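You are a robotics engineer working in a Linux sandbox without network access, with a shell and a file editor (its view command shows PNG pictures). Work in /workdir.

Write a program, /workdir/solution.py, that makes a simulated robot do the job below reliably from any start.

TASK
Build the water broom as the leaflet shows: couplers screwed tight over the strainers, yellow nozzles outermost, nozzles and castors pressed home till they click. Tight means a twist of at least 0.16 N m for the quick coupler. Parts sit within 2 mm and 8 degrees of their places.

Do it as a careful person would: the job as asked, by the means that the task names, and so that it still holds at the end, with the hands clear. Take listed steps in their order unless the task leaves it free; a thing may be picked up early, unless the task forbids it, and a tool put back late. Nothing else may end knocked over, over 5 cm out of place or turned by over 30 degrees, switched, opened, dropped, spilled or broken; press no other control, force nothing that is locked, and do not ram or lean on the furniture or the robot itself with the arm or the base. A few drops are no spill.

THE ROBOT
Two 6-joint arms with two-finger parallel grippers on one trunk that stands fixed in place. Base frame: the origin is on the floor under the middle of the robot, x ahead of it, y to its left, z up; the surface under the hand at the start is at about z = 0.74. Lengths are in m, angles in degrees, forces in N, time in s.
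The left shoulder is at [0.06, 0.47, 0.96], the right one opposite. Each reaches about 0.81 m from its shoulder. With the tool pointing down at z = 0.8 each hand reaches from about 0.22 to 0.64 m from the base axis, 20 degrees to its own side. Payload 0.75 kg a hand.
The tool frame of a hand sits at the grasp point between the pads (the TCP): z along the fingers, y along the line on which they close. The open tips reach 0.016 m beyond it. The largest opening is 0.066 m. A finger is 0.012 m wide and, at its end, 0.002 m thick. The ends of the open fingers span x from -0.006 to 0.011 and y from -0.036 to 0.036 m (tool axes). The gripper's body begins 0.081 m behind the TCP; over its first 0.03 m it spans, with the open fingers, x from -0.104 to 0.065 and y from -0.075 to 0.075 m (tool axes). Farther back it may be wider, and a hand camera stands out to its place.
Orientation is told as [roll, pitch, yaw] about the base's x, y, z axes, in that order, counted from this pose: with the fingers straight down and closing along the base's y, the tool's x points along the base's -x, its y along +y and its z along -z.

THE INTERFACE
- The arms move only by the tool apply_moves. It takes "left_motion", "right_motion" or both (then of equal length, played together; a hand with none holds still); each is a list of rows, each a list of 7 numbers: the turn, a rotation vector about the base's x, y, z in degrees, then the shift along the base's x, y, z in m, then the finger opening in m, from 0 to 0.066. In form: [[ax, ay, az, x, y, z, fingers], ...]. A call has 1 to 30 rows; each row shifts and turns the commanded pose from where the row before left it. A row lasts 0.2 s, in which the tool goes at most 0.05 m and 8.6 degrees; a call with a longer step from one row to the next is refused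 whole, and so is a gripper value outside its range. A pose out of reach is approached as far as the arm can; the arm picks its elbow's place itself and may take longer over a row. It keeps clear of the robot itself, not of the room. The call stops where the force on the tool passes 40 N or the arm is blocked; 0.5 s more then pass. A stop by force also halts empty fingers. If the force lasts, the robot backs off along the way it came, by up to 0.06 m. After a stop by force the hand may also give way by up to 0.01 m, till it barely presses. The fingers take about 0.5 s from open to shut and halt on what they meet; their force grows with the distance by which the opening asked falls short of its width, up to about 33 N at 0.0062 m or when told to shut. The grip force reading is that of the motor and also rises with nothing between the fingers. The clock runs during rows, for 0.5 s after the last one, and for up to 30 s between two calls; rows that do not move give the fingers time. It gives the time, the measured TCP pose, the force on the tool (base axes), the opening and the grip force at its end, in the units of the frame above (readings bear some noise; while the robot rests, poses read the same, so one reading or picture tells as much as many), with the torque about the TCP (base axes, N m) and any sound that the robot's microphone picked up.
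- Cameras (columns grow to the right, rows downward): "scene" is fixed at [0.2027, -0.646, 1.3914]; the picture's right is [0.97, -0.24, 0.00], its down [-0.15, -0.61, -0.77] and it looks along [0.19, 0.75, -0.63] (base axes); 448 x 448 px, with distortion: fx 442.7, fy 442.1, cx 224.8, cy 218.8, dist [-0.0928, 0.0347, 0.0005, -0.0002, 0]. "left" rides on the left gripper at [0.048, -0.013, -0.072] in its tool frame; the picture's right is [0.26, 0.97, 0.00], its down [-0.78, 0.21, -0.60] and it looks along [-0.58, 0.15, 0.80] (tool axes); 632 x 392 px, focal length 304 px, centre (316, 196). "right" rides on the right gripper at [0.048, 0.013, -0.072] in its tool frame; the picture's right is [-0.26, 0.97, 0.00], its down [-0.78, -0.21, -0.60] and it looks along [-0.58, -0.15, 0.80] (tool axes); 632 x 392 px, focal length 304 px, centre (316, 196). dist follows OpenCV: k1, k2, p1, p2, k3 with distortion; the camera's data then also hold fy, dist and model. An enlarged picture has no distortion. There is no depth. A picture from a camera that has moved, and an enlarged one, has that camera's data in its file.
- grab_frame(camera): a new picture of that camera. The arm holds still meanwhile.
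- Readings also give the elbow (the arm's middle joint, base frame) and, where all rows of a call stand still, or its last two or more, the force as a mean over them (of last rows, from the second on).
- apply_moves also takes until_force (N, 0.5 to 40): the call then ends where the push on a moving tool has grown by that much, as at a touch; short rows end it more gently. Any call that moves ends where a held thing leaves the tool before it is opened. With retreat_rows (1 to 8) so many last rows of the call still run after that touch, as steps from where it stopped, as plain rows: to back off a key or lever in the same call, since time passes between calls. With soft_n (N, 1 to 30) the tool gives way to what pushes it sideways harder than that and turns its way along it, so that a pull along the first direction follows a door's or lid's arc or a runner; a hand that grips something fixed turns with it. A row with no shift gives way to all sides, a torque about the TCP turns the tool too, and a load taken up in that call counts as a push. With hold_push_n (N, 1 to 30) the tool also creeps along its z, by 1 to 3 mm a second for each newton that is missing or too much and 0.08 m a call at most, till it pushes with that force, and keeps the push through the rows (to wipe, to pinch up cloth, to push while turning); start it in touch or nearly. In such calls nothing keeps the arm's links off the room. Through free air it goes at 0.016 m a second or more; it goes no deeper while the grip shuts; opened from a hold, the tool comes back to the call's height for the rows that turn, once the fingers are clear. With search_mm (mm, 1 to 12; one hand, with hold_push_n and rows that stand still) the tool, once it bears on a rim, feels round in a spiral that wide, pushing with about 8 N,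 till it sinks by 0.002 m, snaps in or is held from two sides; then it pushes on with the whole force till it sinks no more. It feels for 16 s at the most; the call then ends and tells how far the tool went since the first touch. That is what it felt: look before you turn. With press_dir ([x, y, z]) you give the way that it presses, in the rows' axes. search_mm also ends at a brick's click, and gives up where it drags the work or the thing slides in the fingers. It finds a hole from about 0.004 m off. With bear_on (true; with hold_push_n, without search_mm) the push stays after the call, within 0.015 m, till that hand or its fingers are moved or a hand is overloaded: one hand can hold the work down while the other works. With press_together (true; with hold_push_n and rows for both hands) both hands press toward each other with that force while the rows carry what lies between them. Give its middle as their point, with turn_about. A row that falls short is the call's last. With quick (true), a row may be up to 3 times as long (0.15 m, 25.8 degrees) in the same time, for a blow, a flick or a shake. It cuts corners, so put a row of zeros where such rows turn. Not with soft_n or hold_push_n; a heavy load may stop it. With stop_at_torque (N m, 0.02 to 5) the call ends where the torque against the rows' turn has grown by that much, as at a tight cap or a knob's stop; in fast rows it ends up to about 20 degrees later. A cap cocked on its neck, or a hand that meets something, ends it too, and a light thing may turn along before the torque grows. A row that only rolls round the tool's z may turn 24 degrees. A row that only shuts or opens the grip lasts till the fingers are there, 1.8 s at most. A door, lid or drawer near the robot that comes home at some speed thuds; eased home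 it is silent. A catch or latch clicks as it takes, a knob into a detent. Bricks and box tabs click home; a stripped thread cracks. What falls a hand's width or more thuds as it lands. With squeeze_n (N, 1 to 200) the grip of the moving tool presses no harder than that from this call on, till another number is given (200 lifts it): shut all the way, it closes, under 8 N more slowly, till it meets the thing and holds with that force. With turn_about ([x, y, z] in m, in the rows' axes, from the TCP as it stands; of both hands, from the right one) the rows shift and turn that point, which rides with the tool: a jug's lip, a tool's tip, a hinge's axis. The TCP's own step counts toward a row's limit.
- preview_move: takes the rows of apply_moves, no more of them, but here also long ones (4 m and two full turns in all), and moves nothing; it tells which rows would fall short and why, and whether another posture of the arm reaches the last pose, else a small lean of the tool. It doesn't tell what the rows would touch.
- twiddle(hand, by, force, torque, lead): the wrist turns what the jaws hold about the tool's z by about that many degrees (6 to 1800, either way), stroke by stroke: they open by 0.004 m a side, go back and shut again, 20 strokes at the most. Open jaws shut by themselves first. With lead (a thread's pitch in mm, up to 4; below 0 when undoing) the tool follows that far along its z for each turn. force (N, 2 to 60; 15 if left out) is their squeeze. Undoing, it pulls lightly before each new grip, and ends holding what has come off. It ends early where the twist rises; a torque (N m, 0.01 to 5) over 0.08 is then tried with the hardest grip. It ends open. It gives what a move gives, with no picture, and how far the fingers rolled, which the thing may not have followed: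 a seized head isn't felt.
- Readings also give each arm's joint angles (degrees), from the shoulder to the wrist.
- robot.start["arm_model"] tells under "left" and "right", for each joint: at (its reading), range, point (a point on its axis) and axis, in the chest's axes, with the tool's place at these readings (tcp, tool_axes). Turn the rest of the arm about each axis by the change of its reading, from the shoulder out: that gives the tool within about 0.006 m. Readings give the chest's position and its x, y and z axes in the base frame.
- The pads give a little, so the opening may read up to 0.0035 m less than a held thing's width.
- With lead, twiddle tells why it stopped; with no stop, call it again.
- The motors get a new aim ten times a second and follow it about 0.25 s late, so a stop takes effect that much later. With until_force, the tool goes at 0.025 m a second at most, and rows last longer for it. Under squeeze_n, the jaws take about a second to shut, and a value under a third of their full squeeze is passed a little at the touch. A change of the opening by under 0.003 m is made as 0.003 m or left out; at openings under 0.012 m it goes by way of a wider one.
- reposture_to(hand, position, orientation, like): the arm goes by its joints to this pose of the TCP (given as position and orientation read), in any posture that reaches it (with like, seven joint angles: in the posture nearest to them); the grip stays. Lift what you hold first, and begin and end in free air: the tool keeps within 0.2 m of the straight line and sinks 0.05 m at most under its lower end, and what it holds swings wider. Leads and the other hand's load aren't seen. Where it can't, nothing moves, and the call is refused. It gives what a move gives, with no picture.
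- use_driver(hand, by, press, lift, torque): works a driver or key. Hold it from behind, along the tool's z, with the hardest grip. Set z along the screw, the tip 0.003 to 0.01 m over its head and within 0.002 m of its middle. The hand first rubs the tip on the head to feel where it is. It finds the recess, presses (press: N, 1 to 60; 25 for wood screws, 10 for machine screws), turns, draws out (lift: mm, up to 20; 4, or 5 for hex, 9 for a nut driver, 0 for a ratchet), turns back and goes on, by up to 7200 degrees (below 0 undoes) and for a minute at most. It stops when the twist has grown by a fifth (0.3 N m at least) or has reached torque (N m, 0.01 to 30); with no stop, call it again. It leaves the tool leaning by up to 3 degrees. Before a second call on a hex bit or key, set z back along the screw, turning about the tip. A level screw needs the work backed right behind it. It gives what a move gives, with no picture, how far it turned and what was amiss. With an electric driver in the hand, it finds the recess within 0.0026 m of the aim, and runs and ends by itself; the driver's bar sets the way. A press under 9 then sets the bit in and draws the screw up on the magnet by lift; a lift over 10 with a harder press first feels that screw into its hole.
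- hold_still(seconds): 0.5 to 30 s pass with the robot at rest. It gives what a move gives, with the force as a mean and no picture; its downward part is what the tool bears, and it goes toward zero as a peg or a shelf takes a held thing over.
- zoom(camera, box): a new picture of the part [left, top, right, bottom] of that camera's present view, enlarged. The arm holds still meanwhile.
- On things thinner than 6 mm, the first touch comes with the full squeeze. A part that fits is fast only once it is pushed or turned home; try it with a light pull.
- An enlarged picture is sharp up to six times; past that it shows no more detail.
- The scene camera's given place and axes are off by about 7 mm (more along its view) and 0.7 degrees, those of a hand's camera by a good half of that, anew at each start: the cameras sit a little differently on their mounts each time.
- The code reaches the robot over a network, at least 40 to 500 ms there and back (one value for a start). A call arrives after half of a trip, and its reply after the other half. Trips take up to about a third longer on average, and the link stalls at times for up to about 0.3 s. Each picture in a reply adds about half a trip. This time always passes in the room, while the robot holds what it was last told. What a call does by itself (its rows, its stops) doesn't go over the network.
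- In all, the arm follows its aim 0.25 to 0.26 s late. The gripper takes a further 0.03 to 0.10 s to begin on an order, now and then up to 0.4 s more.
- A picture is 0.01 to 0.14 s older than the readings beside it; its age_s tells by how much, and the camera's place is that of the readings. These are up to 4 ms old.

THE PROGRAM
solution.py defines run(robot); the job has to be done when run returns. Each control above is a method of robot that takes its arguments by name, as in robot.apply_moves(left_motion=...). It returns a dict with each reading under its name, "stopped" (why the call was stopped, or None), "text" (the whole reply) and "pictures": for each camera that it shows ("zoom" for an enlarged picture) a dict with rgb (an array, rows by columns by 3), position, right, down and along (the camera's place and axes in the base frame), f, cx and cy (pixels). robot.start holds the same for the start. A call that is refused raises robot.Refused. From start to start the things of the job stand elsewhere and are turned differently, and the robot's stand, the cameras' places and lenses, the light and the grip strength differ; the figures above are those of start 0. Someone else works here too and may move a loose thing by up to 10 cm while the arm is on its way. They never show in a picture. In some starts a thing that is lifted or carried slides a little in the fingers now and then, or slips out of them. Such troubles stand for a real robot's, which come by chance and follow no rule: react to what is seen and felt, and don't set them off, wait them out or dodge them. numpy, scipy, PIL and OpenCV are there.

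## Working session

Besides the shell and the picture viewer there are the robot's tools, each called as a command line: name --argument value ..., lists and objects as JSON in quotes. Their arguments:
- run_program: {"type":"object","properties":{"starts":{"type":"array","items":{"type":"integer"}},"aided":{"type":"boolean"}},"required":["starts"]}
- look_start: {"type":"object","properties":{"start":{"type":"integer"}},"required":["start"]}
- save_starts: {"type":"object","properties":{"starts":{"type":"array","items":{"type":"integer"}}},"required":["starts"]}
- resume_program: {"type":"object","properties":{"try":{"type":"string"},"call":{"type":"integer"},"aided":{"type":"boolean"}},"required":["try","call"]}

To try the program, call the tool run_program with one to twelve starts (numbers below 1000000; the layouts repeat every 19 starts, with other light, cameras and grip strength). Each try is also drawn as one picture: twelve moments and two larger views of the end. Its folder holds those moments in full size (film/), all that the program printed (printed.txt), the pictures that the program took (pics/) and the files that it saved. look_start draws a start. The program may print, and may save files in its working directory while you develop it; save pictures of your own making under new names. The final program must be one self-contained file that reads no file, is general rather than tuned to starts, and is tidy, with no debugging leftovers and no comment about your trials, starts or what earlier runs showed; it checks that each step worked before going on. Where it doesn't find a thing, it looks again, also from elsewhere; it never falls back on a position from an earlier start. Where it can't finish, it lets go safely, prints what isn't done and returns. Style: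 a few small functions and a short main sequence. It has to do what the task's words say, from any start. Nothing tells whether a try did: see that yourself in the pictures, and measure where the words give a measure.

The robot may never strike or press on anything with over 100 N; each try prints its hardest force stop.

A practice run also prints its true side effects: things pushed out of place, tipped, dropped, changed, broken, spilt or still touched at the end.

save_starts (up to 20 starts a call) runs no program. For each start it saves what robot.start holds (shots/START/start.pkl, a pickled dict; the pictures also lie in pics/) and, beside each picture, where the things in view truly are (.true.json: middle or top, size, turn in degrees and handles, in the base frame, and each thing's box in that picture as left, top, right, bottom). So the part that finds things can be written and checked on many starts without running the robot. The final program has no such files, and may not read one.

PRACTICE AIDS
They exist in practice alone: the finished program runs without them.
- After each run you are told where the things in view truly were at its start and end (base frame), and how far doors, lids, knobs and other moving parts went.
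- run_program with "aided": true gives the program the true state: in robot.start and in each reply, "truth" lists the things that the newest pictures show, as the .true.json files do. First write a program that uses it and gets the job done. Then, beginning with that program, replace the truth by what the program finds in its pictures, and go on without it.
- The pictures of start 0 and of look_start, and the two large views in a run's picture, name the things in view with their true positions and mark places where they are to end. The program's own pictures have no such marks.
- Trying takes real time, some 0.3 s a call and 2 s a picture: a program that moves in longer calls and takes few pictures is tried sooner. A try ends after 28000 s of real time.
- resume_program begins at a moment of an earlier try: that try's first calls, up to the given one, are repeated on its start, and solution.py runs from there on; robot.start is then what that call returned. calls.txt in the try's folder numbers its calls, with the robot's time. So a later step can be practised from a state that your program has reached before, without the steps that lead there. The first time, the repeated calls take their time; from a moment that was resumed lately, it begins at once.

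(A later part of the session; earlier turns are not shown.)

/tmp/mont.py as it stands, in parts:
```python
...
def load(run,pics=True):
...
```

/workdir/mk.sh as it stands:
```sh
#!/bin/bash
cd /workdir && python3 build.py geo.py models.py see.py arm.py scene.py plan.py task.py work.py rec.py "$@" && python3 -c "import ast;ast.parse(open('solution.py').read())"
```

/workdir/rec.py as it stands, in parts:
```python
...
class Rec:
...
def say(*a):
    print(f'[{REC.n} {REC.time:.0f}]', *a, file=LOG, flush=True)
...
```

```bash
cd /workdir && cat models.py see.py rec.py
```

```text
from geo import *


# ---------------------------------------------------------------- the things, in mm; a part's z is up when it is fitted

def chamfered(r, z0, z1, c0, c1):
    return [(r - c0, z0), (r, z0 + c0), (r, z1 - c1), (r - c1, z1)]


def strainer_shape():
    head = chamfered(6.7, 11, 20.2, 0.2, 1)
    return Shape(0.7).lathe([(4.7, 0), (4.7, 11)], [(4.7, 0)]).lathe(head, [*head[1:], (3.45, 20.2)])


def coupler_shape():
    shape = Shape(0.9).prism(circle(14, 0, 6), circle(14, 12.85, 6)).ring(9.1, 0)
    shape.lathe([(10.9, 12.85), (10.9, 16.75)], [(10.9, 12.85)])
    return shape.lathe([(12.85, 16.75), (12.85, 34.8), (12.2, 35.5)], [(12.85, 16.75), (12.2, 35.5), (6.85, 35.5)])


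def nozzle_shape():
    plug, head = [(4.3, 0), (5.5, 1.2), (5.5, 13)], chamfered(10.5, 13, 26.15, 0.85, 1)
    return Shape(0.8).lathe(plug, [*plug, (5.5, 5.15), (5.5, 8.2)]).lathe(head, [*head, (8.3, 26.15)])


def spacer_shape():
    body = [(10.9, 0), (10.9, 13.7)]
    return Shape(0.8).lathe(body, [*body, (6.37, 0), (6.37, 13.7)])


def castor_shape():
    shape = Shape(1.2).lathe([(10.9, 0), (10.9, 21.2)], [(10.9, 0), (7.05, 0)])
    shape.lathe([(12.4, 21.2), (12.4, 25.3)], [(12.4, 21.2)])
    tyre = chamfered(19, -8.45, 8.45, 2.5, 2.5)
    shape.lathe(tyre, [*tyre[1:3], (12, -8.45), (12, 8.45)], T=pose((3, 0, 48.25), turn(EX * np.pi / 2)))
    shape.box((-10.95, 10.95), (-11.4, 11.4), (25.3, 27.3), rims=(0,), sides=False)
    cheek = [(-10.95, 27.3), (10.95, 27.3), (8.8, 50.5), (3, 55.8), (-2.8, 50.5)]
    for side in (-1, 1):
        shape.prism(*([(x, side * y, z) for x, z in cheek] for y in (8.45, 11.4)), rims=(1,), sides=False)
    return shape


PORTS, PINS = (-84.3, -28.1, 28.1, 84.3), (-150, 150)
BAR_TOP, PORT_TOP, PIN_TOP = 33, 44.8, 65.9


def bench_shape():
    """The bar in its fixture and what stands round it. The origin is on the table under the bar's middle."""
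    shape = Shape(1.5).box((-35.6, 36.4), (-189.7, 189.7), (0, 6.3))
    shape.box((-14.9, 14.9), (-168.7, 168.7), (6.3, BAR_TOP), rims=()).line((14.9, -168, BAR_TOP), (14.9, 168, BAR_TOP))
    for side in (-1, 1):
        shape.line((-14, side * 168.7, BAR_TOP), (14, side * 168.7, BAR_TOP))
        shape.box((-14.9, 14.9), (side * 170.5, side * 181.3), (6.3, 21.2))
        for front in (-1, 1):
            shape.box((front * 15.7, front * 26.1), (side * 104.5, side * 132), (6.3, 21.2))
    for y in PORTS:
        port = [(8.6, BAR_TOP), (8.6, PORT_TOP - 1.1), (8.3, PORT_TOP - 0.85)]
        shape.lathe(port, [port[0], (7.6, PORT_TOP), (5.15, PORT_TOP - 0.8)], (0, y))
    for y in PINS:
        pin = [(5.9, BAR_TOP), (5.9, PIN_TOP - 1.6), (4.45, PIN_TOP)]
        shape.lathe(pin, pin, (0, y))
    for side in (-1, 1):
        shape.box((-180.8, -88.7), (side * 33, side * 217), (0, 17))
        shape.lathe([(5, 17), (5, 29)], [(5, 17)], (-110.5, side * 194))
        for y in (56, 102, 148, 194):
            shape.ring(5.3, 17, (-158.6, side * y))
    shape.box((-27, 17), (377, 421), (0, 20))
    return shape


def finger_section(opening, back):
    """The corners (x, y, z) of the cross-section of the +y finger so many mm behind its tip."""
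    k, inner = min(back, 72) / 16, 0.515 * opening / MM - 0.1
    near, far, y0, y1 = 6 + 3.3 * k, -4.3 - 5 * k, inner + 1.25 * k, inner + 1.65 + 6.6 * k
    return np.array([(x, y, 16 - back) for x, y in ((near, y0), (far, y0), (far, y1), (near, y1))])


def fingers_shape(opening):
    shape = Shape(0.7)
    for side in (-1, 1):
        tip, mid, root = (finger_section(opening, back) * [1, side, 1] for back in (0, 16, 72))
        shape.solid(np.r_[tip, root + np.outer([1, 0, 0, 1], [4, 0, 0])]).line(tip[0], tip[3], 4).line(tip[0], tip[1], 12)
        shape.line(tip[1], mid[1], 20).line(tip[3], mid[3], 20)
    return shape


def surroundings_shape():
    """Room to stay out of: scrap dish, piston, valve, brass inlet and leaflets."""
    shape = Shape()
    for xs, ys, top in (((-212, -117), (310, 458), 28), ((-15, 5), (389, 409), 110), ((-110, 10), (465, 620), 150),
                        ((15, 60), (-10, 10), 32)):
        shape.solid([(x, y, z) for x in xs for y in ys for z in (0, top)])
    return shape.solid([(x, y, z) for x, z in ((60, 0), (160, 280), (400, 0)) for y in (-300, 700)])


BODY = (((-30, -75, -115), (30, 75, -81)), ((28, -27, -98), (66, 27, -68)), ((-105, -25, -145), (-30, 25, -90)),
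        ((-35, -40, -230), (35, 40, -115)))


BODY_CORNERS = np.array([corner for box in BODY for corner in itertools.product(*zip(*box))]) * MM


def hand_points(opening):
    """Points all over the gripper, in the tool's frame."""
    pts = []
    for back in (0, 2, 5, 9, 14, 20, 27, 35, 44, 54, 65, 76, 88):
        corners = finger_section(opening, back)
        for a, b in zip(corners, np.roll(corners, 1, 0)):
            row = np.linspace(a, b, int(np.linalg.norm(b - a) / (3 + back / 10)) + 2)[1:]
            pts += [row, row * [1, -1, 1]]
    for lo, hi in BODY:
        axes = [np.linspace(a, b, int((b - a) / 12) + 2) for a, b in zip(lo, hi)]
        block = np.stack(np.meshgrid(*axes), -1).reshape(-1, 3)
        pts.append(block[(np.isclose(block, lo) | np.isclose(block, hi)).any(1)])
    return np.vstack(pts) * MM
from models import *


def spread(turning, shifting):
    return np.diag(np.r_[np.ones(3) * turning * DEG, np.ones(3) * shifting * MM])


def fit(pics, things, T, freedom, screens=(), rough=True, reaches=(6, 3)):
    """Fits things, posed relative to T in the camera's frame, to the pictures' edges.
    Gives the pose, the share of edge points that were found, their number, and the fit's information."""
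    def traces(x):
        moved = nudged(T, x)
        found = [Trace(pic, [(s, moved @ A) for s, A in things], moved[:3, 3], screens) for pic in pics]
        return [t for t in found if len(t.uv) >= 10]

    x, share, information = np.zeros(6), 0.0, np.zeros((6, 6))
    for reach in [None] * rough + list(reaches):
        seen = traces(x)
        if not seen:
            return T, 0.0, 0, information
        if reach is None:
            x = search(seen[-1], freedom)
        else:
            step, share, information = polish(seen, freedom, x, reach)
            x = x + step
    return nudged(T, x), share, sum(len(t.uv) for t in seen), information


def find_mount(pic, told, opening):
    """Where the camera truly sits on the gripper, from its view of the fingertips."""
    fingers = [(fingers_shape(opening), np.eye(4))]
    fits = [fit([pic], fingers, shifted(inv(told), np.array([dx, dy, 0]) * MM), spread(0.1, 3))
            for dx in (-4, 0, 4) for dy in (-4, 0, 4)]
    return inv(max(fits, key=lambda f: f[1])[0])


def likeliest(pic, camera, shape, poses, shifts, free, count, sigma=3.0):
    """Of the poses, each moved by each of the shifts, so many unlike ones that lie best on the picture's edges.
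    free marks the pixels that the fingers do not hide."""
    found = []
    for T in poses:
        eye = apply(inv(T), camera[:3, 3])
        pts, dirs = shape.edges(eye)
        keep = np.arange(0, len(pts), len(pts) // 500 + 1)
        keep = keep[~shape.hides(pts[keep], eye)]
        seen = inv(camera) @ T
        pts, dirs = apply(seen, pts[keep]), dirs[keep] @ seen[:3, :3].T
        along = pic.project(pts + dirs * MM) - pic.project(pts)
        way = np.rint(np.arctan2(along[:, 0], -along[:, 1]) * 8 / np.pi).astype(int) % 8
        uv = pic.project(pts + (shifts @ camera[:3, :3])[:, None])
        u, v = np.moveaxis(np.clip(np.rint(uv).astype(int), 0, pic.size - 1), 2, 0)
        far = ((pic.nearest_edges()[way, v, u] - uv) ** 2).sum(2)
        score = ((np.exp(-far / (2 * sigma ** 2)) - 0.3) * (free[v, u] & pic.inside(uv))).mean(1)
        found += [(score[k], shifted(T, shifts[k])) for k in np.argsort(-score)[:5 * count]]
    best = []
    for score, T in sorted(found, key=lambda f: -f[0]):
        if len(best) < count and all(np.abs(gap(T, B) / spread(25, 15).diagonal()).max() > 1 for B in best):
            best.append(T)
    return best


def outline(pic, solids, T, grow=0):
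    """The pixels that convex solids, posed by T in the camera's frame, cover."""
    mask = np.zeros(pic.rgb.shape[:2], np.uint8)
    for corners in solids:
        pts = apply(T, corners)
        if pts[:, 2].max() > 0.01:
            hull = cv2.convexHull(np.rint(pic.project(pts).clip(-2e4, 2e4)).astype(np.int32))
            cv2.fillConvexPoly(mask, hull, 1)
    return cv2.dilate(mask, np.ones((2 * grow + 1,) * 2, np.uint8)) > 0


def grid(xs, ys, step):
    x, y = np.meshgrid(np.arange(*xs, step), np.arange(*ys, step))
    return np.c_[x.ravel(), y.ravel(), 0 * x.ravel()]
import pickle, time, os
np.set_printoptions(linewidth=200, suppress=True, precision=1)
U6 = np.array([1 / DEG] * 3 + [1e3] * 3)
class Rec:
    def __init__(s, robot):
        s.r = robot; s.start = robot.start; s.Refused = robot.Refused; s.f = open('log.pk', 'wb'); s.n = 0; s.truth = None
        s.note('start', {}, robot.start)
    def note(s, n, k, r, dt=0):
        r = dict(r); r['pictures'] = {c: dict(p, rgb=None, jpg=cv2.imencode('.jpg', p['rgb'], [cv2.IMWRITE_JPEG_QUALITY, 97])[1]) for c, p in r.get('pictures', {}).items()}
        r['n'] = s.n; r['arms'] = {a.hand: (a.tool, a.q, a.mount, a.width, a.held and a.held.kind.name, a.grip) for a in JOB.arms} if JOB else None
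        s.truth = r.get('truth') or s.truth; s.time = r.get('time') or getattr(s, 'time', 0)
        pickle.dump((n, k, r, dt), s.f); s.f.flush()
    def __getattr__(s, n):
        f = getattr(s.r, n)
        def g(**k):
            t = time.time(); r = f(**k); s.n += 1; s.note(n, k, r, time.time() - t)
            for line in r.get('text', '').split('\n'):
                if n not in ('grab_frame', 'zoom') and not line.startswith(('time', 'left_', 'right_', 'chest', 'left joints', 'right joints')) and line.strip(): say('   TEXT', line[:110])
            return r
        return g
JOB = None
def say(*a):
    print(f'[{REC.n} {REC.time:.0f}]', *a, file=LOG, flush=True)
def checkpoint(job, label):
    say('checkpoint', label)
    arms = [{k: (job.parts.index(v) if k == 'held' and v is not None else v) for k, v in vars(a).items() if k not in ('robot', 'reply')} for a in job.arms]
    pickle.dump(dict(n=REC.n, arms=arms, parts=[dict(vars(p), kind=p.kind.name) for p in job.parts],
                     rest={k: [(a.name, b) for a, b in v] if k == 'to_do' else v for k, v in vars(job).items() if k not in ('arms', 'parts', 'robot')}), open(f'ck_{label}.pkl', 'wb'))
def restore(robot, run, label):
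    S = pickle.load(open(f'/workdir/runs/{run}/ck_{label}.pkl', 'rb')); job = Job.__new__(Job); REC.n = S['n']
    job.parts = []; job.arms = []; vars(job).update(S['rest']); job.robot = robot
    job.to_do = [([k for k in KINDS if k.name == a][0], b) for a, b in job.to_do]
    for d in S['parts']:
        p = Part([k for k in KINDS if k.name == d['kind']][0], d['T']); vars(p).update({k: v for k, v in d.items() if k != 'kind'}); job.parts.append(p)
    for d in S['arms']:
        a = Arm.__new__(Arm); vars(a).update(d); a.robot = robot; a.reply = robot.start; a.held = None if d['held'] is None else job.parts[d['held']]; job.arms.append(a)
    return job
def begin(robot, resume=None):
    global REC, LOG, JOB
    LOG = open('say.txt', 'w'); REC = Rec(robot)
    JOB = restore(REC, *resume) if resume else Job(REC)
    return JOB
```

```bash
cd /workdir && grep -v "  spot\|  go " runs/025_start6/say.txt | cut -c1-200 | tail -70
```

```text
[107 206]   settled [ 0.4  0.2  1.2 -0.5 -0.6 -0.6] [ 0.7 -0.1  0.5]
[108 207]   width 0.0 want 13.4
[109 210] MISHAP the fingers did not get hold of the strainer
[109 210] move strainer [-55.9 -66.8   7.6] [0. 0. 1.] left tilt 33 direct True merit 1.92
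[112 214]   look strainer 0.16 [ 1.9  0.7 -0.  -3.8 -2.  -3.5] at [-59.8 -68.9  -5.9] [ 0.2 -0.2 10. ] bench True 0.85 504 1 [ 0.3  0.6  0.2 -0.   0.1  0.1]
[112 214]   anew 0.45 [ 87.9  23.3  23.2 -18.9  21.5   3.8]
[112 214] MISHAP the strainer is no longer where it was
[116 224] move strainer [ -46.3 -214.3    9.8] [-0.  0.  1.] right tilt 15 direct False merit 2.03
[119 230]   look strainer 1.06 [ 0.5  0.1  0.   0.5  0.2 -1.3] at [ -45.7 -214.2   -1.5] [-0.1 -0.  10. ] bench True 0.8 293 1 [ 0.2 -0.6  0.1 -0.1 -0.3 -1.5]
[122 235]   settled [ 0.3  0.7  0.3 -0.5  0.1  0.5] [-1.4 -1.1 -0.1]
[123 237]   width 12.2 want 13.4
[126 238]   inhand 0.95 [-0.2 -0.   0.   0.5  0.5 -0.3] w 12.2 bench True 0.8 288 1 [-0.2 -0.7 -0.4 -0.2  0.6 -0.7]
[126 238] put down strainer [-135. -120.   17.] [0. 0. 1.] 2.03
[129 242]   inhand 0.95 [ 0.4  0.5 -0.1  0.3 -0.1  0.4] w 12.2 bench True 0.87 495 1 [ 0.1  0.4 -0.2 -0.8  0.2  0.1]
[131 246]   down [ 0.4 -0.5 -0.2  2.9  0.2  0.2] [2.4 1.2 2.3]
[132 249] move strainer [-132.2 -119.8   27.2] [-0. -0.  1.] left tilt 57 direct True merit 2.03
[137 261]   look strainer 1.04 [-0.6  0.  -0.   1.1 -1.4 -0.5] at [-131.  -121.2   16.7] [-0.1  0.  10. ] bench True 0.81 746 1 [-0.1  0.5  0.3  0.2 -0.3  1.1]
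[139 265]   settled [ 0.7  0.7 -1.3 -0.6 -0.2 -0.4] [ 0.  -1.4  0. ]
[140 266]   width 11.8 want 13.4
[143 268]   inhand 0.98 [-0.4  0.4  0.6  0.9  0.6 -1. ] w 11.8 bench True 0.85 649 1 [ 0.1  0.2  0.1  0.7 -0.5 -0.1]
[146 272]   inhand 1.02 [ 0.3 -0.4 -0.4 -0.8  0.1  1.9] w 11.8 bench True 0.7 241 12 [-0.2 -0.1 -0.1 -0.2  0.3  0. ]
[146 272]   foot [ 3.2  1.4 18. ] lean 1.5 [ 0.1  0.5 -0.7]
[148 276]   aligned [ 0.4  0.8  1.2 -0.1  0.1 -0.5]
[149 281]    TEXT the left tool went since the first touch: [-0.0003, 0.0006, -0.0106]
[149 281]    TEXT stopped in row 10 (left hand): it sank and bears again, or is held from two sides; the commanded pose is now t
[151 281]   inhand 1.12 [ 0.2  1.5 -0.3  0.7 -0.2 -1.5] w 11.8 bench True 0.85 465 1 [ 0.3 -0.9 -0.1  0.3  0.4  0.1]
[151 281]   foot [  0.2  -0.5 -11. ] lean 1.1 [-2.1  1.   1.3]
[154 284]   look strainer 1.16 [ 0.5 -0.4  0.   0.8 -0.7  0.4] at [ 1.  26.8 34.1] [-0.2  0.  10. ] bench True 0.8 560 1 [-0.2 -0.3  0.  -0.1 -0.8 -0.5]
[154 284] checkpoint 3
[154 284] move strainer [-74.9 -51.9  11. ] [ 0.  0. -1.] right tilt 145 direct False merit -4.31
[159 300]   look strainer 0.86 [-1.   0.8 -0.   2.2  2.5 -0. ] at [-73.2 -49.9  21. ] [  0.3   0.3 -10. ] bench True 0.95 392 1 [ 0.2  0.2 -0.   0.7  1.1  0.3]
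[163 307]   settled [-0.5 -0.6 -0.4 -1.6  0.  -2.4] [1.7 1.8 2.9]
[164 308]   width 0.0 want 13.4
[165 311] MISHAP the fingers did not get hold of the strainer
[165 311] move strainer [-72.9 -49.6  11. ] [ 0.  0. -1.] right tilt 145 direct False merit -4.31
[168 316]   look strainer 0.01 [ 0.1 -0.3 -0.   1.3 -0.4  0.1] at [-71.9 -50.3  21.1] [  0.3   0.3 -10. ] bench True 0.92 621 1 [ 0.1  0.2 -0.1  0.7  0.2 -0.5]
[168 316]   anew 0.6 [  -0.9 -170.2  -22.3   17.8   -0.   -26.5]
[168 316] MISHAP the strainer is no longer where it was
[171 323] move coupler [-67.4  -1.4  11.4] [-0.6 -0.8 -0. ] right tilt 55 direct False merit 0.74
[175 334]   look coupler 0.95 [-2.4  1.4 -1.3 -0.1 -1.1 -1.1] at [-56.7  11.6  10.4] [-6.2 -7.8  0.4] bench True 0.89 506 1 [ 0.3  0.  -0.1 -0.4  0.8 -0.4]
[178 340]   settled [ 0.5 -0.5 -1.2  0.3  0.5  0.5] [ 1.4  1.5 -0.4]
[179 341]   width 24.7 want 25.7
[182 342]   inhand 0.96 [ 1.1  0.8  0.4  1.1  0.2 -0.7] w 24.7 bench True 0.91 445 1 [-0.3 -0.1  0.   0.3  0.2  0.7]
[182 342] put down coupler [-135. -120.   17.] [0. 0. 1.] 3.22
[185 349]   inhand 0.91 [ 2.9  0.2  1.5  0.2 -0.2  0.3] w 24.7 bench True 0.88 658 1 [ 0.2  0.6  0.3  0.9 -1.7  0.8]
[188 354]   down [ 0.5 -0.2 -0.1  1.2  0.2  0.1] [-0.2  0.2 -0.2]
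[189 357] move strainer [-55.5 -53.4  10.4] [ 0.1  0.  -1. ] left tilt -135 direct False merit -3.41
[193 369]   look strainer 0.86 [-1.8  3.6  0.   0.3  1.2 -1.3] at [-55.7 -52.6  19.1] [ -0.1   0.1 -10. ] bench True 0.84 445 1 [ 0.4  0.5  0.1  0.  -0.5 -0.4]
[195 373]   settled [ 1.4 -0.2 -0.1 -0.6 -0.5 -1.2] [-2.   1.4  1. ]
[196 374]   width 8.0 want 13.4
[197 377] MISHAP the fingers did not get hold of the strainer
[197 377] move strainer [-55.8 -52.5   9.1] [-0.  0. -1.] left tilt -135 direct False merit -3.4
[200 382]   look strainer 0.8 [-0.4 -0.2  0.   2.2 -2.   1.3] at [-53.5 -54.6  20.4] [ -0.   0. -10.] bench True 0.76 635 1 [ 0.5  0.7  0.7 -0.   0.8  0.8]
[202 386]   settled [ 0.8  0.4 -0.2 -0.8 -0.4 -0.8] [-1.1  0.7  0.5]
[203 388]   width 8.4 want 13.4
[204 390] MISHAP the fingers did not get hold of the strainer
[204 390] move strainer [-53.6 -54.6  10.4] [-0.  0. -1.] right tilt -135 direct False merit -3.59
[208 402]   look strainer 0.79 [-0.1  0.2  0.   2.7 -3.9 -0.1] at [-50.8 -58.5  20.3] [ -0.1  -0.  -10. ] bench True 0.74 784 1 [ 0.1  0.5  0.1  0.6 -0.6  0.4]
[208 402]   anew 0.87 [  5.  -16.5 -17.5  -0.8  -4.5  -1.1]
[208 402] MISHAP the strainer lies otherwise than it was seen
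[208 402] MISHAP no strainer was found that can be taken
[208 402] MISHAP no strainer was found that can be taken
[208 402] MISHAP no strainer was found that can be taken
[208 402] MISHAP no strainer was found that can be taken
[208 402] MISHAP no strainer was found that can be taken
[208 402] MISHAP no strainer was found that can be taken
[208 402] MISHAP no strainer was found that can be taken
[208 402] MISHAP no strainer was found that can be taken
[208 402] STUCK a strainer could not be fitted
[209 417] END 13 416.8 cpu 62.077163389
```

```bash
cd /workdir && grep -v "  go " runs/025_start6/say.txt | cut -c1-200 | head -75; cat lay.py; cat show.py; cat ov2.py; cat mont.py
```

```text
[3 6] bench left 0.85199666 932 [588.7  32.2   5.4]
[5 6]   spot blue [-54.6 -67.8   0. ] 1.13 ('strainer', array([-55.4, -67.5,   8.6]), array([-0.2,  0.2, 10. ]))
[6 6]   spot red [-102.4   82.5   17. ] 1.17 ('spacer', array([-104. ,   82.8,   24.1]), array([-0.2, -0. , 10. ]))
[7 6]   spot brass [-137.    -7.2    0. ] 1.06 ('coupler', array([-136.7,  -11.4,   12.4]), array([-7.2, -6.9,  0.1]))
[8 6]   spot brass [-50.5  91.1   0. ] 1.04 ('yellow nozzle', array([-53.1,  84.5,   9.7]), array([ 5.2,  8.5, -0. ]))
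[9 6]   spot brass [-66.1   7.8   0. ] 0.98 ('coupler', array([-67.4,  -1.4,  11.4]), array([-6.1, -8. , -0.1]))
[10 6]   spot black [-80.4 154.8   0. ] 0.83 ('castor', array([-64.1, 166.1,  16.3]), array([-6.5, -7.2,  2.2]))
[13 26] bench right 0.91733176 838 [-12.3  29.4   4.5]
[15 26]   spot blue [ -45.3 -214.4    0. ] 1.11 ('strainer', array([ -46.3, -214.3,    9.8]), array([-0.1,  0. , 10. ]))
[16 26]   spot green [   5.9 -244.2    0. ] 1.06 ('green nozzle', array([  -1.4, -246.3,    9.4]), array([ 9.9,  1.6, -0.1]))
[21 34]   spot black [-222.5 -262.2    0. ] 1.04 ('castor', array([-203.2, -265.4,   11.7]), array([10. , -0.7, -0.3]))
[24 39]   spot blue [-267.    -5.8    0. ] 1.19 ('strainer', array([-267. ,   -7.4,   11.5]), array([ 0. , -0.1, 10. ]))
[25 39]   spot red [-216.1   34.9    0. ] 1.18 ('spacer', array([-214.9,   37.2,    7.4]), array([-0.1, -0.3, 10. ]))
[26 39]   spot brass [-251.5  -73.4    0. ] 1.03 ('yellow nozzle', array([-246.2,  -69.6,   10.2]), array([-8.2, -5.7,  0. ]))
[27 39]   spot brass [-197.5   79.7    0. ] 1.03 ('coupler', array([-201.6,   93.3,   11.6]), array([-1.6,  9.9,  0.4]))
[31 51]   spot blue [-256.3   95.1    0. ] 1.22 ('strainer', array([-255.5,   94.5,   12.1]), array([-0.3, -0.3, 10. ]))
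[34 55]   spot brass [-261.5  190.5    0. ] 1.03 ('coupler', array([-255.9,  185. ,   12. ]), array([ 8., -6.,  0.]))
[37 60]   spot green [  9.1 316.9   0. ] 0.98 ('green nozzle', array([ 13.5, 315.2,   8.3]), array([-8.3,  5.6,  0.1]))
[37 60] checkpoint 0
[37 60] move strainer [-255.5   94.5   12.1] [-0. -0.  1.] left tilt 46 direct True merit 1.77
[40 68]   look strainer 1.08 [-1.9  2.   0.  -1.9 -0.1 -1.4] at [-257.1   94.8    0.8] [ 0. -0. 10.] bench True 0.77 467 1 [-0.7 -0.1 -0.3  2.5  0.7  1.4]
[42 72]   settled [ 0.4 -0.2  0.1 -0.2  0.7  0.8] [0.  0.6 0. ]
[43 73]   width 12.2 want 13.4
[46 74]   inhand 0.92 [ 0.7 -1.5 -0.7  0.5  0.4  0.6] w 12.2 bench True 0.78 405 1 [-0.1 -0.1  0.  -0.2 -0.4 -0.4]
[49 80]   inhand 1.01 [-0.2  1.7  0.2  1.9 -0.2 -2.9] w 12.2 bench True 0.72 476 1 [-0.1 -1.2 -0.1  1.  -2.1 -1.2]
[49 80]   foot [-2.1  1.7  2.8] lean 3.2 [-2.4  1.2  0. ]
[53 86]   aligned [-0.1  0.   0.3 -1.2  0.1 -2. ]
[54 105]    TEXT the left tool went since the first touch: [-0.0009, 0.0002, -0.0001]
[55 106]    TEXT stopped in row 2 (left hand): the force on the tool changed by as much as was asked; the commanded pose now li
[57 106]   inhand 1.08 [-0.2  2.   0.2  0.6  0.  -0.9] w 12.2 bench True 0.66 439 12 [ 0.  -1.   0.2 -1.1  0.3  0.5]
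[57 106]   foot [ 2.9 -3.5 -0. ] lean 1.3 [ 0.1 -0.1 -0.7]
[59 109]   aligned [-0.3 -0.3 -0.4 -0.3  0.1 -0.4]
[60 128]    TEXT the left tool went since the first touch: [0.0016, 0.0013, -0.0001]
[61 129]    TEXT stopped in row 3 (left hand): the force on the tool changed by as much as was asked; the commanded pose now li
[63 129]   inhand 1.04 [-0.2  0.6  0.2  0.1  0.  -0.1] w 12.2 bench True 0.67 394 12 [-0.4  0.8 -0.7  2.9 -1.8 -1. ]
[63 129]   foot [ 8.5 -5.1 -1.4] lean 1.4 [0.  0.9 0.7]
[66 134]   aligned [ 0.6 -0.1  1.8  0.3  0.6 -0.9]
[68 134]   inhand 1.04 [ 0.  -0.3 -0.  -0.2  0.   0.3] w 12.2 bench True 0.66 447 12 [ 0.5  0.6  0.8 -2.   0.9  1.4]
[68 134]   foot [-1.7 -0.1  5.4] lean 0.4 [ 0.5 -0.6 -0.9]
[72 141]   aligned [ 0.3  1.1  1.1 -0.8 -0.7 -0.8]
[73 148]    TEXT the left tool went since the first touch: [-0.003, 0.0019, -0.011]
[73 148]    TEXT stopped in row 10 (left hand): it sank and bears again, or is held from two sides; the commanded pose is now t
[75 148]   inhand 1.16 [-0.1  0.7  0.1 -0.   0.1  0.2] w 12.2 bench True 0.74 446 1 [ 0.1  0.4 -0.   0.7 -0.3  0.1]
[75 148]   foot [  1.   -0.2 -11. ] lean 2.0 [-0.9  0.8  0.5]
[78 151]   look strainer 1.16 [ 0.8  0.4  0.   0.2  0.2 -0.4] at [  1.3 -28.2  33.4] [-0.2  0.  10. ] bench True 0.74 493 1 [ 0.  -0.3 -0.2 -0.4  0.  -0.8]
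[78 151] checkpoint 1
[78 151] move strainer [-267.    -7.4   11.5] [ 0. -0.  1.] right tilt 46 direct True merit 1.85
[82 164]   look strainer 1.09 [-0.2  0.3  0.  -0.6 -0.4 -1. ] at [-267.6   -7.7    0.5] [ 0.1 -0.1 10. ] bench True 0.84 295 1 [-0.6  0.1  0.4 -2.1 -0.9 -2.9]
[85 169]   settled [-1.3  0.2 -0.6  0.1  0.4 -0.7] [-1.3  0.  -0.2]
[86 171]   width 12.2 want 13.4
[89 172]   inhand 0.98 [ 0.1  0.7 -0.1  1.9  0.4 -1.3] w 12.2 bench True 0.79 450 1 [-0.4 -0.   0.1 -0.3 -0.6  0.4]
[92 177]   inhand 1.06 [ 0.   0.5 -0.   0.5 -0.   0. ] w 12.2 bench True 0.77 500 1 [ 0.2 -0.8 -0.   0.5  0.7 -1.2]
[92 177]   foot [ 1.3 -1.8  6.7] lean 1.5 [-1.3 -0.9  0.2]
[93 179]   aligned [-0.2  0.4  0.8  0.8 -0.3 -0.1]
[94 185]    TEXT the right tool went since the first touch: [-0.0007, -0.001, -0.0102]
[94 185]    TEXT stopped in row 10 (right hand): it sank and bears again, or is held from two sides; the commanded pose is now 
[96 185]   inhand 1.17 [ 0.   1.4 -0.1  0.2 -0.  -0.2] w 12.2 bench True 0.83 463 1 [-0.  -0.  -0.   0.1 -0.3  0. ]
[96 185]   foot [  0.1   0.3 -10.5] lean 0.7 [-0.7 -1.1  1.4]
[99 188]   look strainer 1.18 [ 0.6  0.1  0.   0.2  0.4 -0.8] at [  0.4 -83.6  33.5] [-0.1 -0.  10. ] bench True 0.79 575 1 [ 0.   0.  -0.  -0.1  0.5 -0.4]
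[99 188] checkpoint 2
[99 188] move strainer [-55.4 -67.5   8.6] [-0.  0.  1.] left tilt 33 direct True merit 1.93
[103 199]   look strainer 1.07 [ 0.4  1.4 -0.  -0.8  0.7 -1.1] at [-56.  -67.   -2.4] [ 0.   0.1 10. ] bench True 0.71 455 1 [ 0.1  0.8 -0.3  0.6  0.2 -1.6]
[107 206]   settled [ 0.4  0.2  1.2 -0.5 -0.6 -0.6] [ 0.7 -0.1  0.5]
[108 207]   width 0.0 want 13.4
[109 210] MISHAP the fingers did not get hold of the strainer
[109 210] move strainer [-55.9 -66.8   7.6] [0. 0. 1.] left tilt 33 direct True merit 1.92
[112 214]   look strainer 0.16 [ 1.9  0.7 -0.  -3.8 -2.  -3.5] at [-59.8 -68.9  -5.9] [ 0.2 -0.2 10. ] bench True 0.85 504 1 [ 0.3  0.6  0.2 -0.   0.1  0.1]
[112 214]   anew 0.45 [ 87.9  23.3  23.2 -18.9  21.5   3.8]
[112 214] MISHAP the strainer is no longer where it was
[116 224]   spot blue [-79.7 -56.6   0. ] 0.86 ('strainer', array([-74.9, -51.9,  11. ]), array([  0.4,   0.5, -10. ]))
[116 224] move strainer [ -46.3 -214.3    9.8] [-0.  0.  1.] right tilt 15 direct False merit 2.03
[119 230]   look strainer 1.06 [ 0.5  0.1  0.   0.5  0.2 -1.3] at [ -45.7 -214.2   -1.5] [-0.1 -0.  10. ] bench True 0.8 293 1 [ 0.2 -0.6  0.1 -0.1 -0.3 -1.5]
[122 235]   settled [ 0.3  0.7  0.3 -0.5  0.1  0.5] [-1.4 -1.1 -0.1]
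[123 237]   width 12.2 want 13.4
[126 238]   inhand 0.95 [-0.2 -0.   0.   0.5  0.5 -0.3] w 12.2 bench True 0.8 288 1 [-0.2 -0.7 -0.4 -0.2  0.6 -0.7]
from plan import *
import json,glob,pickle
np.set_printoptions(linewidth=200,suppress=True,precision=1)
KN={'jet strainer':STRAINER,'quick coupler':COUPLER,'yellow nozzle':YELLOW,'green nozzle':GREEN,'height spacer':SPACER,'swivel castor':CASTOR}
def things(s):
    out={}
    for f in glob.glob(f'shots/{s}/pics/*.true.json'):
        for t in json.load(open(f))['things']: out[(t['name'],tuple(t['centre']))]=t
    return list(out.values())
def fake(hand,bar):
    a=Arm.__new__(Arm); a.hand=hand; a.side=1 if hand=='left' else -1
    a.root=pose(np.array([0.06-bar[0],0.47*a.side-bar[1],0.22])); a.offsets=np.zeros(6); a.bias=np.eye(4); a.error=np.zeros(6); a.held=None; return a
if __name__=='__main__':
    for s in range(19):
        T=things(s); print(s,[t['centre'] for t in T if t['name']=='spray bar'],len([t for t in T if t['name'] in KN]),[t['centre'] for t in T if t['name']=='broom leaflet'])
import sys
from dev import *
from scene import *
def pics(run, ns, overlay=True):
    L={e[2]['n']:e for e in load(run,False)}; out=[]
    for n in ns:
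        r=L[n][2]
        if not r['pictures']: print(n,'no picture'); continue
        p=list(r['pictures'].values())[0]; p['rgb']=cv2.imdecode(p['jpg'],1); im=np.ascontiguousarray(p['rgb'][::-1,::-1] if L[n][1].get('camera')!='scene' else p['rgb'])
        cv2.putText(im,str(n),(4,16),0,0.6,(0,255,255),2); out.append(im)
    return out
if __name__=='__main__':
    a=sys.argv; tile(pics(a[1],[int(x) for x in a[4:]]),'v/a.png',int(a[2]),float(a[3]))
import sys
from dev import *
from scene import *
L={e[2]['n']:e for e in load('025_start4',False)}
out=[]
for n in (189,192):
    r=L[n][2]; p=r['pictures']['zoom']; p['rgb']=cv2.imdecode(p['jpg'],1); pic=Picture(p)
    tool,q,mount=r['arms']['left'][:3]; C=tool@mount
    print([t for t in r['truth'] if t['name']=='quick coupler' and t['centre'][2]>0.78], np.arctan2(tool[1,2],tool[0,2])/DEG)
    out.append(np.ascontiguousarray(p['rgb'][::-1,::-1]))
    for roll in (0,30):
        T=pose(np.array([0.5,28,33.3])*MM,turn(UP*roll*DEG))
        T,share,count=fit_part([pic],C,COUPLER,T,spread(2,2),[])
        print(n,roll,share,count,np.arctan2(T[1,0],T[0,0])/DEG)
        out.append(draw(pic,[Trace(pic,[(COUPLER.shape,inv(C)@T)],np.zeros(3),[])]))
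tile(out,cols=3,scale=0.9)
import sys,glob,numpy as np
from PIL import Image,ImageDraw
def mont(files,out,cols=3,rot=False,scale=1):
    ims=[]
    for f in files:
        im=Image.open(f).convert('RGB')
        if rot: im=im.rotate(180)
        if scale!=1: im=im.resize((int(im.width*scale),int(im.height*scale)),Image.LANCZOS)
        ImageDraw.Draw(im).text((2,2),f.split('/')[-1],fill=(0,255,255))
        ims.append(im)
    w=max(i.width for i in ims);h=max(i.height for i in ims)
    rows=(len(ims)+cols-1)//cols
    M=Image.new('RGB',(w*cols,h*rows))
    for k,i in enumerate(ims): M.paste(i,((k%cols)*w,(k//cols)*h))
    M.save(out)
if __name__=='__main__':
    a=sys.argv
    mont(a[5:],a[1],int(a[2]),int(a[3]),float(a[4]))
def tile(ims,out='v/a.png',cols=3,scale=1):
    w=max(i.shape[1] for i in ims);h=max(i.shape[0] for i in ims)
    M=np.zeros((h*((len(ims)+cols-1)//cols),w*cols,3),np.uint8)
    for k,i in enumerate(ims): M[(k//cols)*h:(k//cols)*h+i.shape[0],(k%cols)*w:(k%cols)*w+i.shape[1]]=i
    M=Image.fromarray(M)
    if scale!=1: M=M.resize((int(M.width*scale),int(M.height*scale)),Image.LANCZOS)
    M.save(out)
def shots(run):
    import pickle
    L=pickle.load(open(f'runs/{run}/log.pkl','rb')); last=L[0][2]; out=[]
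    for e in L[1:]:
        n,k,r=e[:3]
        if 'left_position' in r: last=r
        for c,p in r['pictures'].items(): out.append(dict(p,cam=k.get('camera'),zoom=c=='zoom',read=last))
    return L[0][2],out
def load(run,pics=True):
    import pickle,cv2
    f=open(f'runs/{run}/log.pk','rb'); L=[]
    while True:
        try: e=pickle.load(f)
        except Exception: return L
        if pics:
            for p in e[2]['pictures'].values(): p['rgb']=cv2.imdecode(p.pop('jpg'),1)
        L.append(e)
```

```bash
cd /workdir && python3 show.py 025_start6 3 0.8 102 103 111 112 158 159 && python3 -c "
from mont import load
L=load('025_start6',False)
for e in L:
    r=e[2]
    if r['n'] in (0,102,103,107,108,109,111,112,158,159,192) and r.get('truth'):
        print(r['n'],[(t['centre'],t.get('size'),t.get('turn')) for t in r['truth'] if t['name'] in('jet strainer','spray bar')])
"
```

```text
0 [([0.333, 0.038, 0.75], [0.013, 0.013, 0.02], None), ([0.544, -0.022, 0.75], [0.013, 0.013, 0.02], None), ([0.553, -0.169, 0.75], [0.013, 0.013, 0.02], None), ([0.344, 0.14, 0.75], [0.013, 0.013, 0.02], None)]
102 [([0.6, -0.039, 0.785], [0.013, 0.013, 0.02], None), ([0.544, -0.022, 0.75], [0.013, 0.013, 0.02], None), ([0.553, -0.169, 0.75], [0.013, 0.013, 0.02], None), ([0.6, 0.017, 0.785], [0.013, 0.013, 0.02], None)]
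103 [([0.6, -0.039, 0.785], [0.013, 0.013, 0.02], None), ([0.544, -0.022, 0.75], [0.013, 0.013, 0.02], None), ([0.553, -0.169, 0.75], [0.013, 0.013, 0.02], None), ([0.6, 0.017, 0.785], [0.013, 0.013, 0.02], None)]
107 [([0.6, -0.039, 0.785], [0.013, 0.013, 0.02], None), ([0.544, -0.022, 0.75], [0.013, 0.013, 0.02], None), ([0.553, -0.169, 0.75], [0.013, 0.013, 0.02], None), ([0.6, 0.017, 0.785], [0.013, 0.013, 0.02], None)]
108 [([0.6, -0.039, 0.785], [0.013, 0.013, 0.02], None), ([0.528, -0.004, 0.751], [0.013, 0.013, 0.02], None), ([0.553, -0.169, 0.75], [0.013, 0.013, 0.02], None), ([0.6, 0.017, 0.785], [0.013, 0.013, 0.02], None)]
109 [([0.6, -0.039, 0.785], [0.013, 0.013, 0.02], None), ([0.527, -0.005, 0.75], [0.013, 0.013, 0.02], None), ([0.553, -0.169, 0.75], [0.013, 0.013, 0.02], None), ([0.6, 0.017, 0.785], [0.013, 0.013, 0.02], None)]
111 [([0.6, -0.039, 0.785], [0.013, 0.013, 0.02], None), ([0.527, -0.005, 0.75], [0.013, 0.013, 0.02], None), ([0.553, -0.169, 0.75], [0.013, 0.013, 0.02], None), ([0.6, 0.017, 0.785], [0.013, 0.013, 0.02], None)]
112 [([0.6, -0.039, 0.785], [0.013, 0.013, 0.02], None), ([0.527, -0.005, 0.75], [0.013, 0.013, 0.02], None), ([0.553, -0.169, 0.75], [0.013, 0.013, 0.02], None), ([0.6, 0.017, 0.785], [0.013, 0.013, 0.02], None)]
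158 [([0.6, -0.039, 0.785], [0.013, 0.013, 0.02], None), ([0.527, -0.005, 0.75], [0.013, 0.013, 0.02], None), ([0.6, 0.072, 0.785], [0.013, 0.013, 0.02], None), ([0.6, 0.017, 0.785], [0.013, 0.013, 0.02], None)]
159 [([0.6, -0.039, 0.785], [0.013, 0.013, 0.02], None), ([0.527, -0.005, 0.75], [0.013, 0.013, 0.02], None), ([0.6, 0.072, 0.785], [0.013, 0.013, 0.02], None), ([0.6, 0.017, 0.785], [0.013, 0.013, 0.02], None)]
192 [([0.6, -0.039, 0.785], [0.013, 0.013, 0.02], None), ([0.545, -0.008, 0.75], [0.013, 0.013, 0.02], None), ([0.6, 0.072, 0.785], [0.013, 0.013, 0.02], None), ([0.6, 0.017, 0.785], [0.013, 0.013, 0.02], None)]
```

View /workdir/v/a.png

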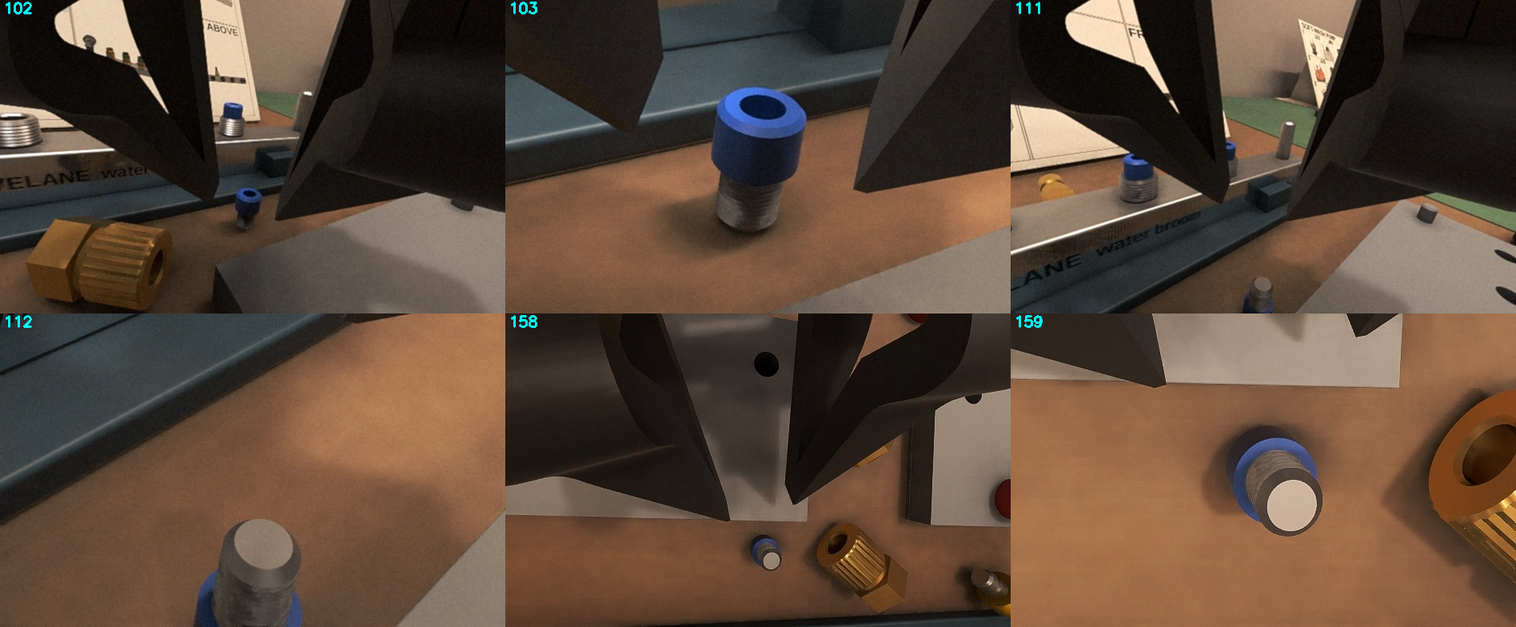

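```bash
cd /workdir && cat > e8.py <<'EOF'
def run(robot):
    global REC, LOG
    LOG = open('say.txt', 'w'); REC = r = Rec(robot)
    r.grab_frame(camera='left'); r.zoom(camera='left', box=[216, 90, 416, 214])
    for w in (0.020, 0.016, 0.0125, 0.0):
        a = r.apply_moves(left_motion=[[0]*6+[w]]); say(w, a['left_width'], a['left_finger_force'])
        r.zoom(camera='left', box=[216, 90, 416, 214])
EOF
./mk.sh e8.py; sed -n 100,112p runs/025_start6/calls.txt | cut -c1-250
```

```text
100 193.7 s apply_moves
101 199.4 s apply_moves
102 199.5 s grab_frame
103 199.8 s zoom
104 201.9 s apply_moves
105 203.3 s apply_moves
106 204.8 s apply_moves
107 206.1 s apply_moves
108 207.3 s apply_moves
109 210.1 s apply_moves
110 213.6 s apply_moves
111 213.6 s grab_frame
112 213.9 s zoom
```

resume_program --try "025_start6" --call 107 --aided true

```text
start 6: the program ran to its end; ended at 210 s after 10 calls; force stops 0; side effects: wb strainer is still touched; picture: runs/026_start6/film.png
truly, at the start (base frame, m): jet strainer middle [0.333, 0.038, 0.75], turned -27.0 degrees; jet strainer middle [0.544, -0.022, 0.75], turned 126.0 degrees; jet strainer middle [0.553, -0.169, 0.75], turned 155.0 degrees; jet strainer middle [0.344, 0.14, 0.75], turned -40.0 degrees; height spacer middle [0.385, 0.082, 0.747], turned 28.0 degrees; height spacer middle [0.496, 0.128, 0.764], turned 138.0 degrees; quick coupler middle [0.343, 0.23, 0.753], turned 144.0 degrees; quick coupler middle [0.398, 0.137, 0.753], turned -81.0 degrees; quick coupler middle [0.532, 0.043, 0.753], turned 51.0 degrees; quick coupler middle [0.463, 0.034, 0.753], turned -43.0 degrees; yellow nozzle middle [0.353, -0.025, 0.75], turned 35.0 degrees; green nozzle middle [0.615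, 0.36, 0.75], turned -34.0 degrees; green nozzle middle [0.598, -0.201, 0.75], turned -171.0 degrees; yellow nozzle middle [0.547, 0.129, 0.75], turned -122.0 degrees; swivel castor middle [0.535, 0.21, 0.758], turned -54.0 degrees; swivel castor middle [0.397, -0.217, 0.752], turned 86.0 degrees
truly, at the end (base frame, m): jet strainer middle [0.6, -0.039, 0.785], turned -93.0 degrees; jet strainer middle [0.544, -0.022, 0.75], turned 125.0 degrees; jet strainer middle [0.553, -0.169, 0.75], turned 155.0 degrees; jet strainer middle [0.6, 0.017, 0.785], turned -90.0 degrees; height spacer middle [0.385, 0.082, 0.747], turned 28.0 degrees; height spacer middle [0.496, 0.128, 0.764], turned 138.0 degrees; quick coupler middle [0.343, 0.23, 0.753], turned 144.0 degrees; quick coupler middle [0.398, 0.137, 0.753], turned -81.0 degrees; quick coupler middle [0.532, 0.043, 0.753], turned 51.0 degrees; quick coupler middle [0.463, 0.034, 0.753], turned -43.0 degrees; yellow nozzle middle [0.353, -0.025, 0.75], turned 35.0 degrees; green nozzle middle [0.615, 0.36, 0.75], turned -34.0 degrees; green nozzle middle [0.598, -0.201, 0.75], turned -171.0 degrees; swivel castor middle [0.535, 0.21, 0.758], turned -54.0 degrees; swivel castor middle [0.397, -0.217, 0.752], turned 86.0 degrees; spray bar middle [0.622, 0.045, 0.777], turned -90.0 degrees
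```

```bash
cd /workdir && cat runs/026_start6/say.txt; python3 show.py 026_start6 3 0.8 1 2 4 6 8 10
```

```text
[3 207] 0.02 0.0201 0.0
[5 208] 0.016 0.016 0.1
[7 209] 0.0125 0.0129 2.9
[9 210] 0.0 0.0118 28.0
```

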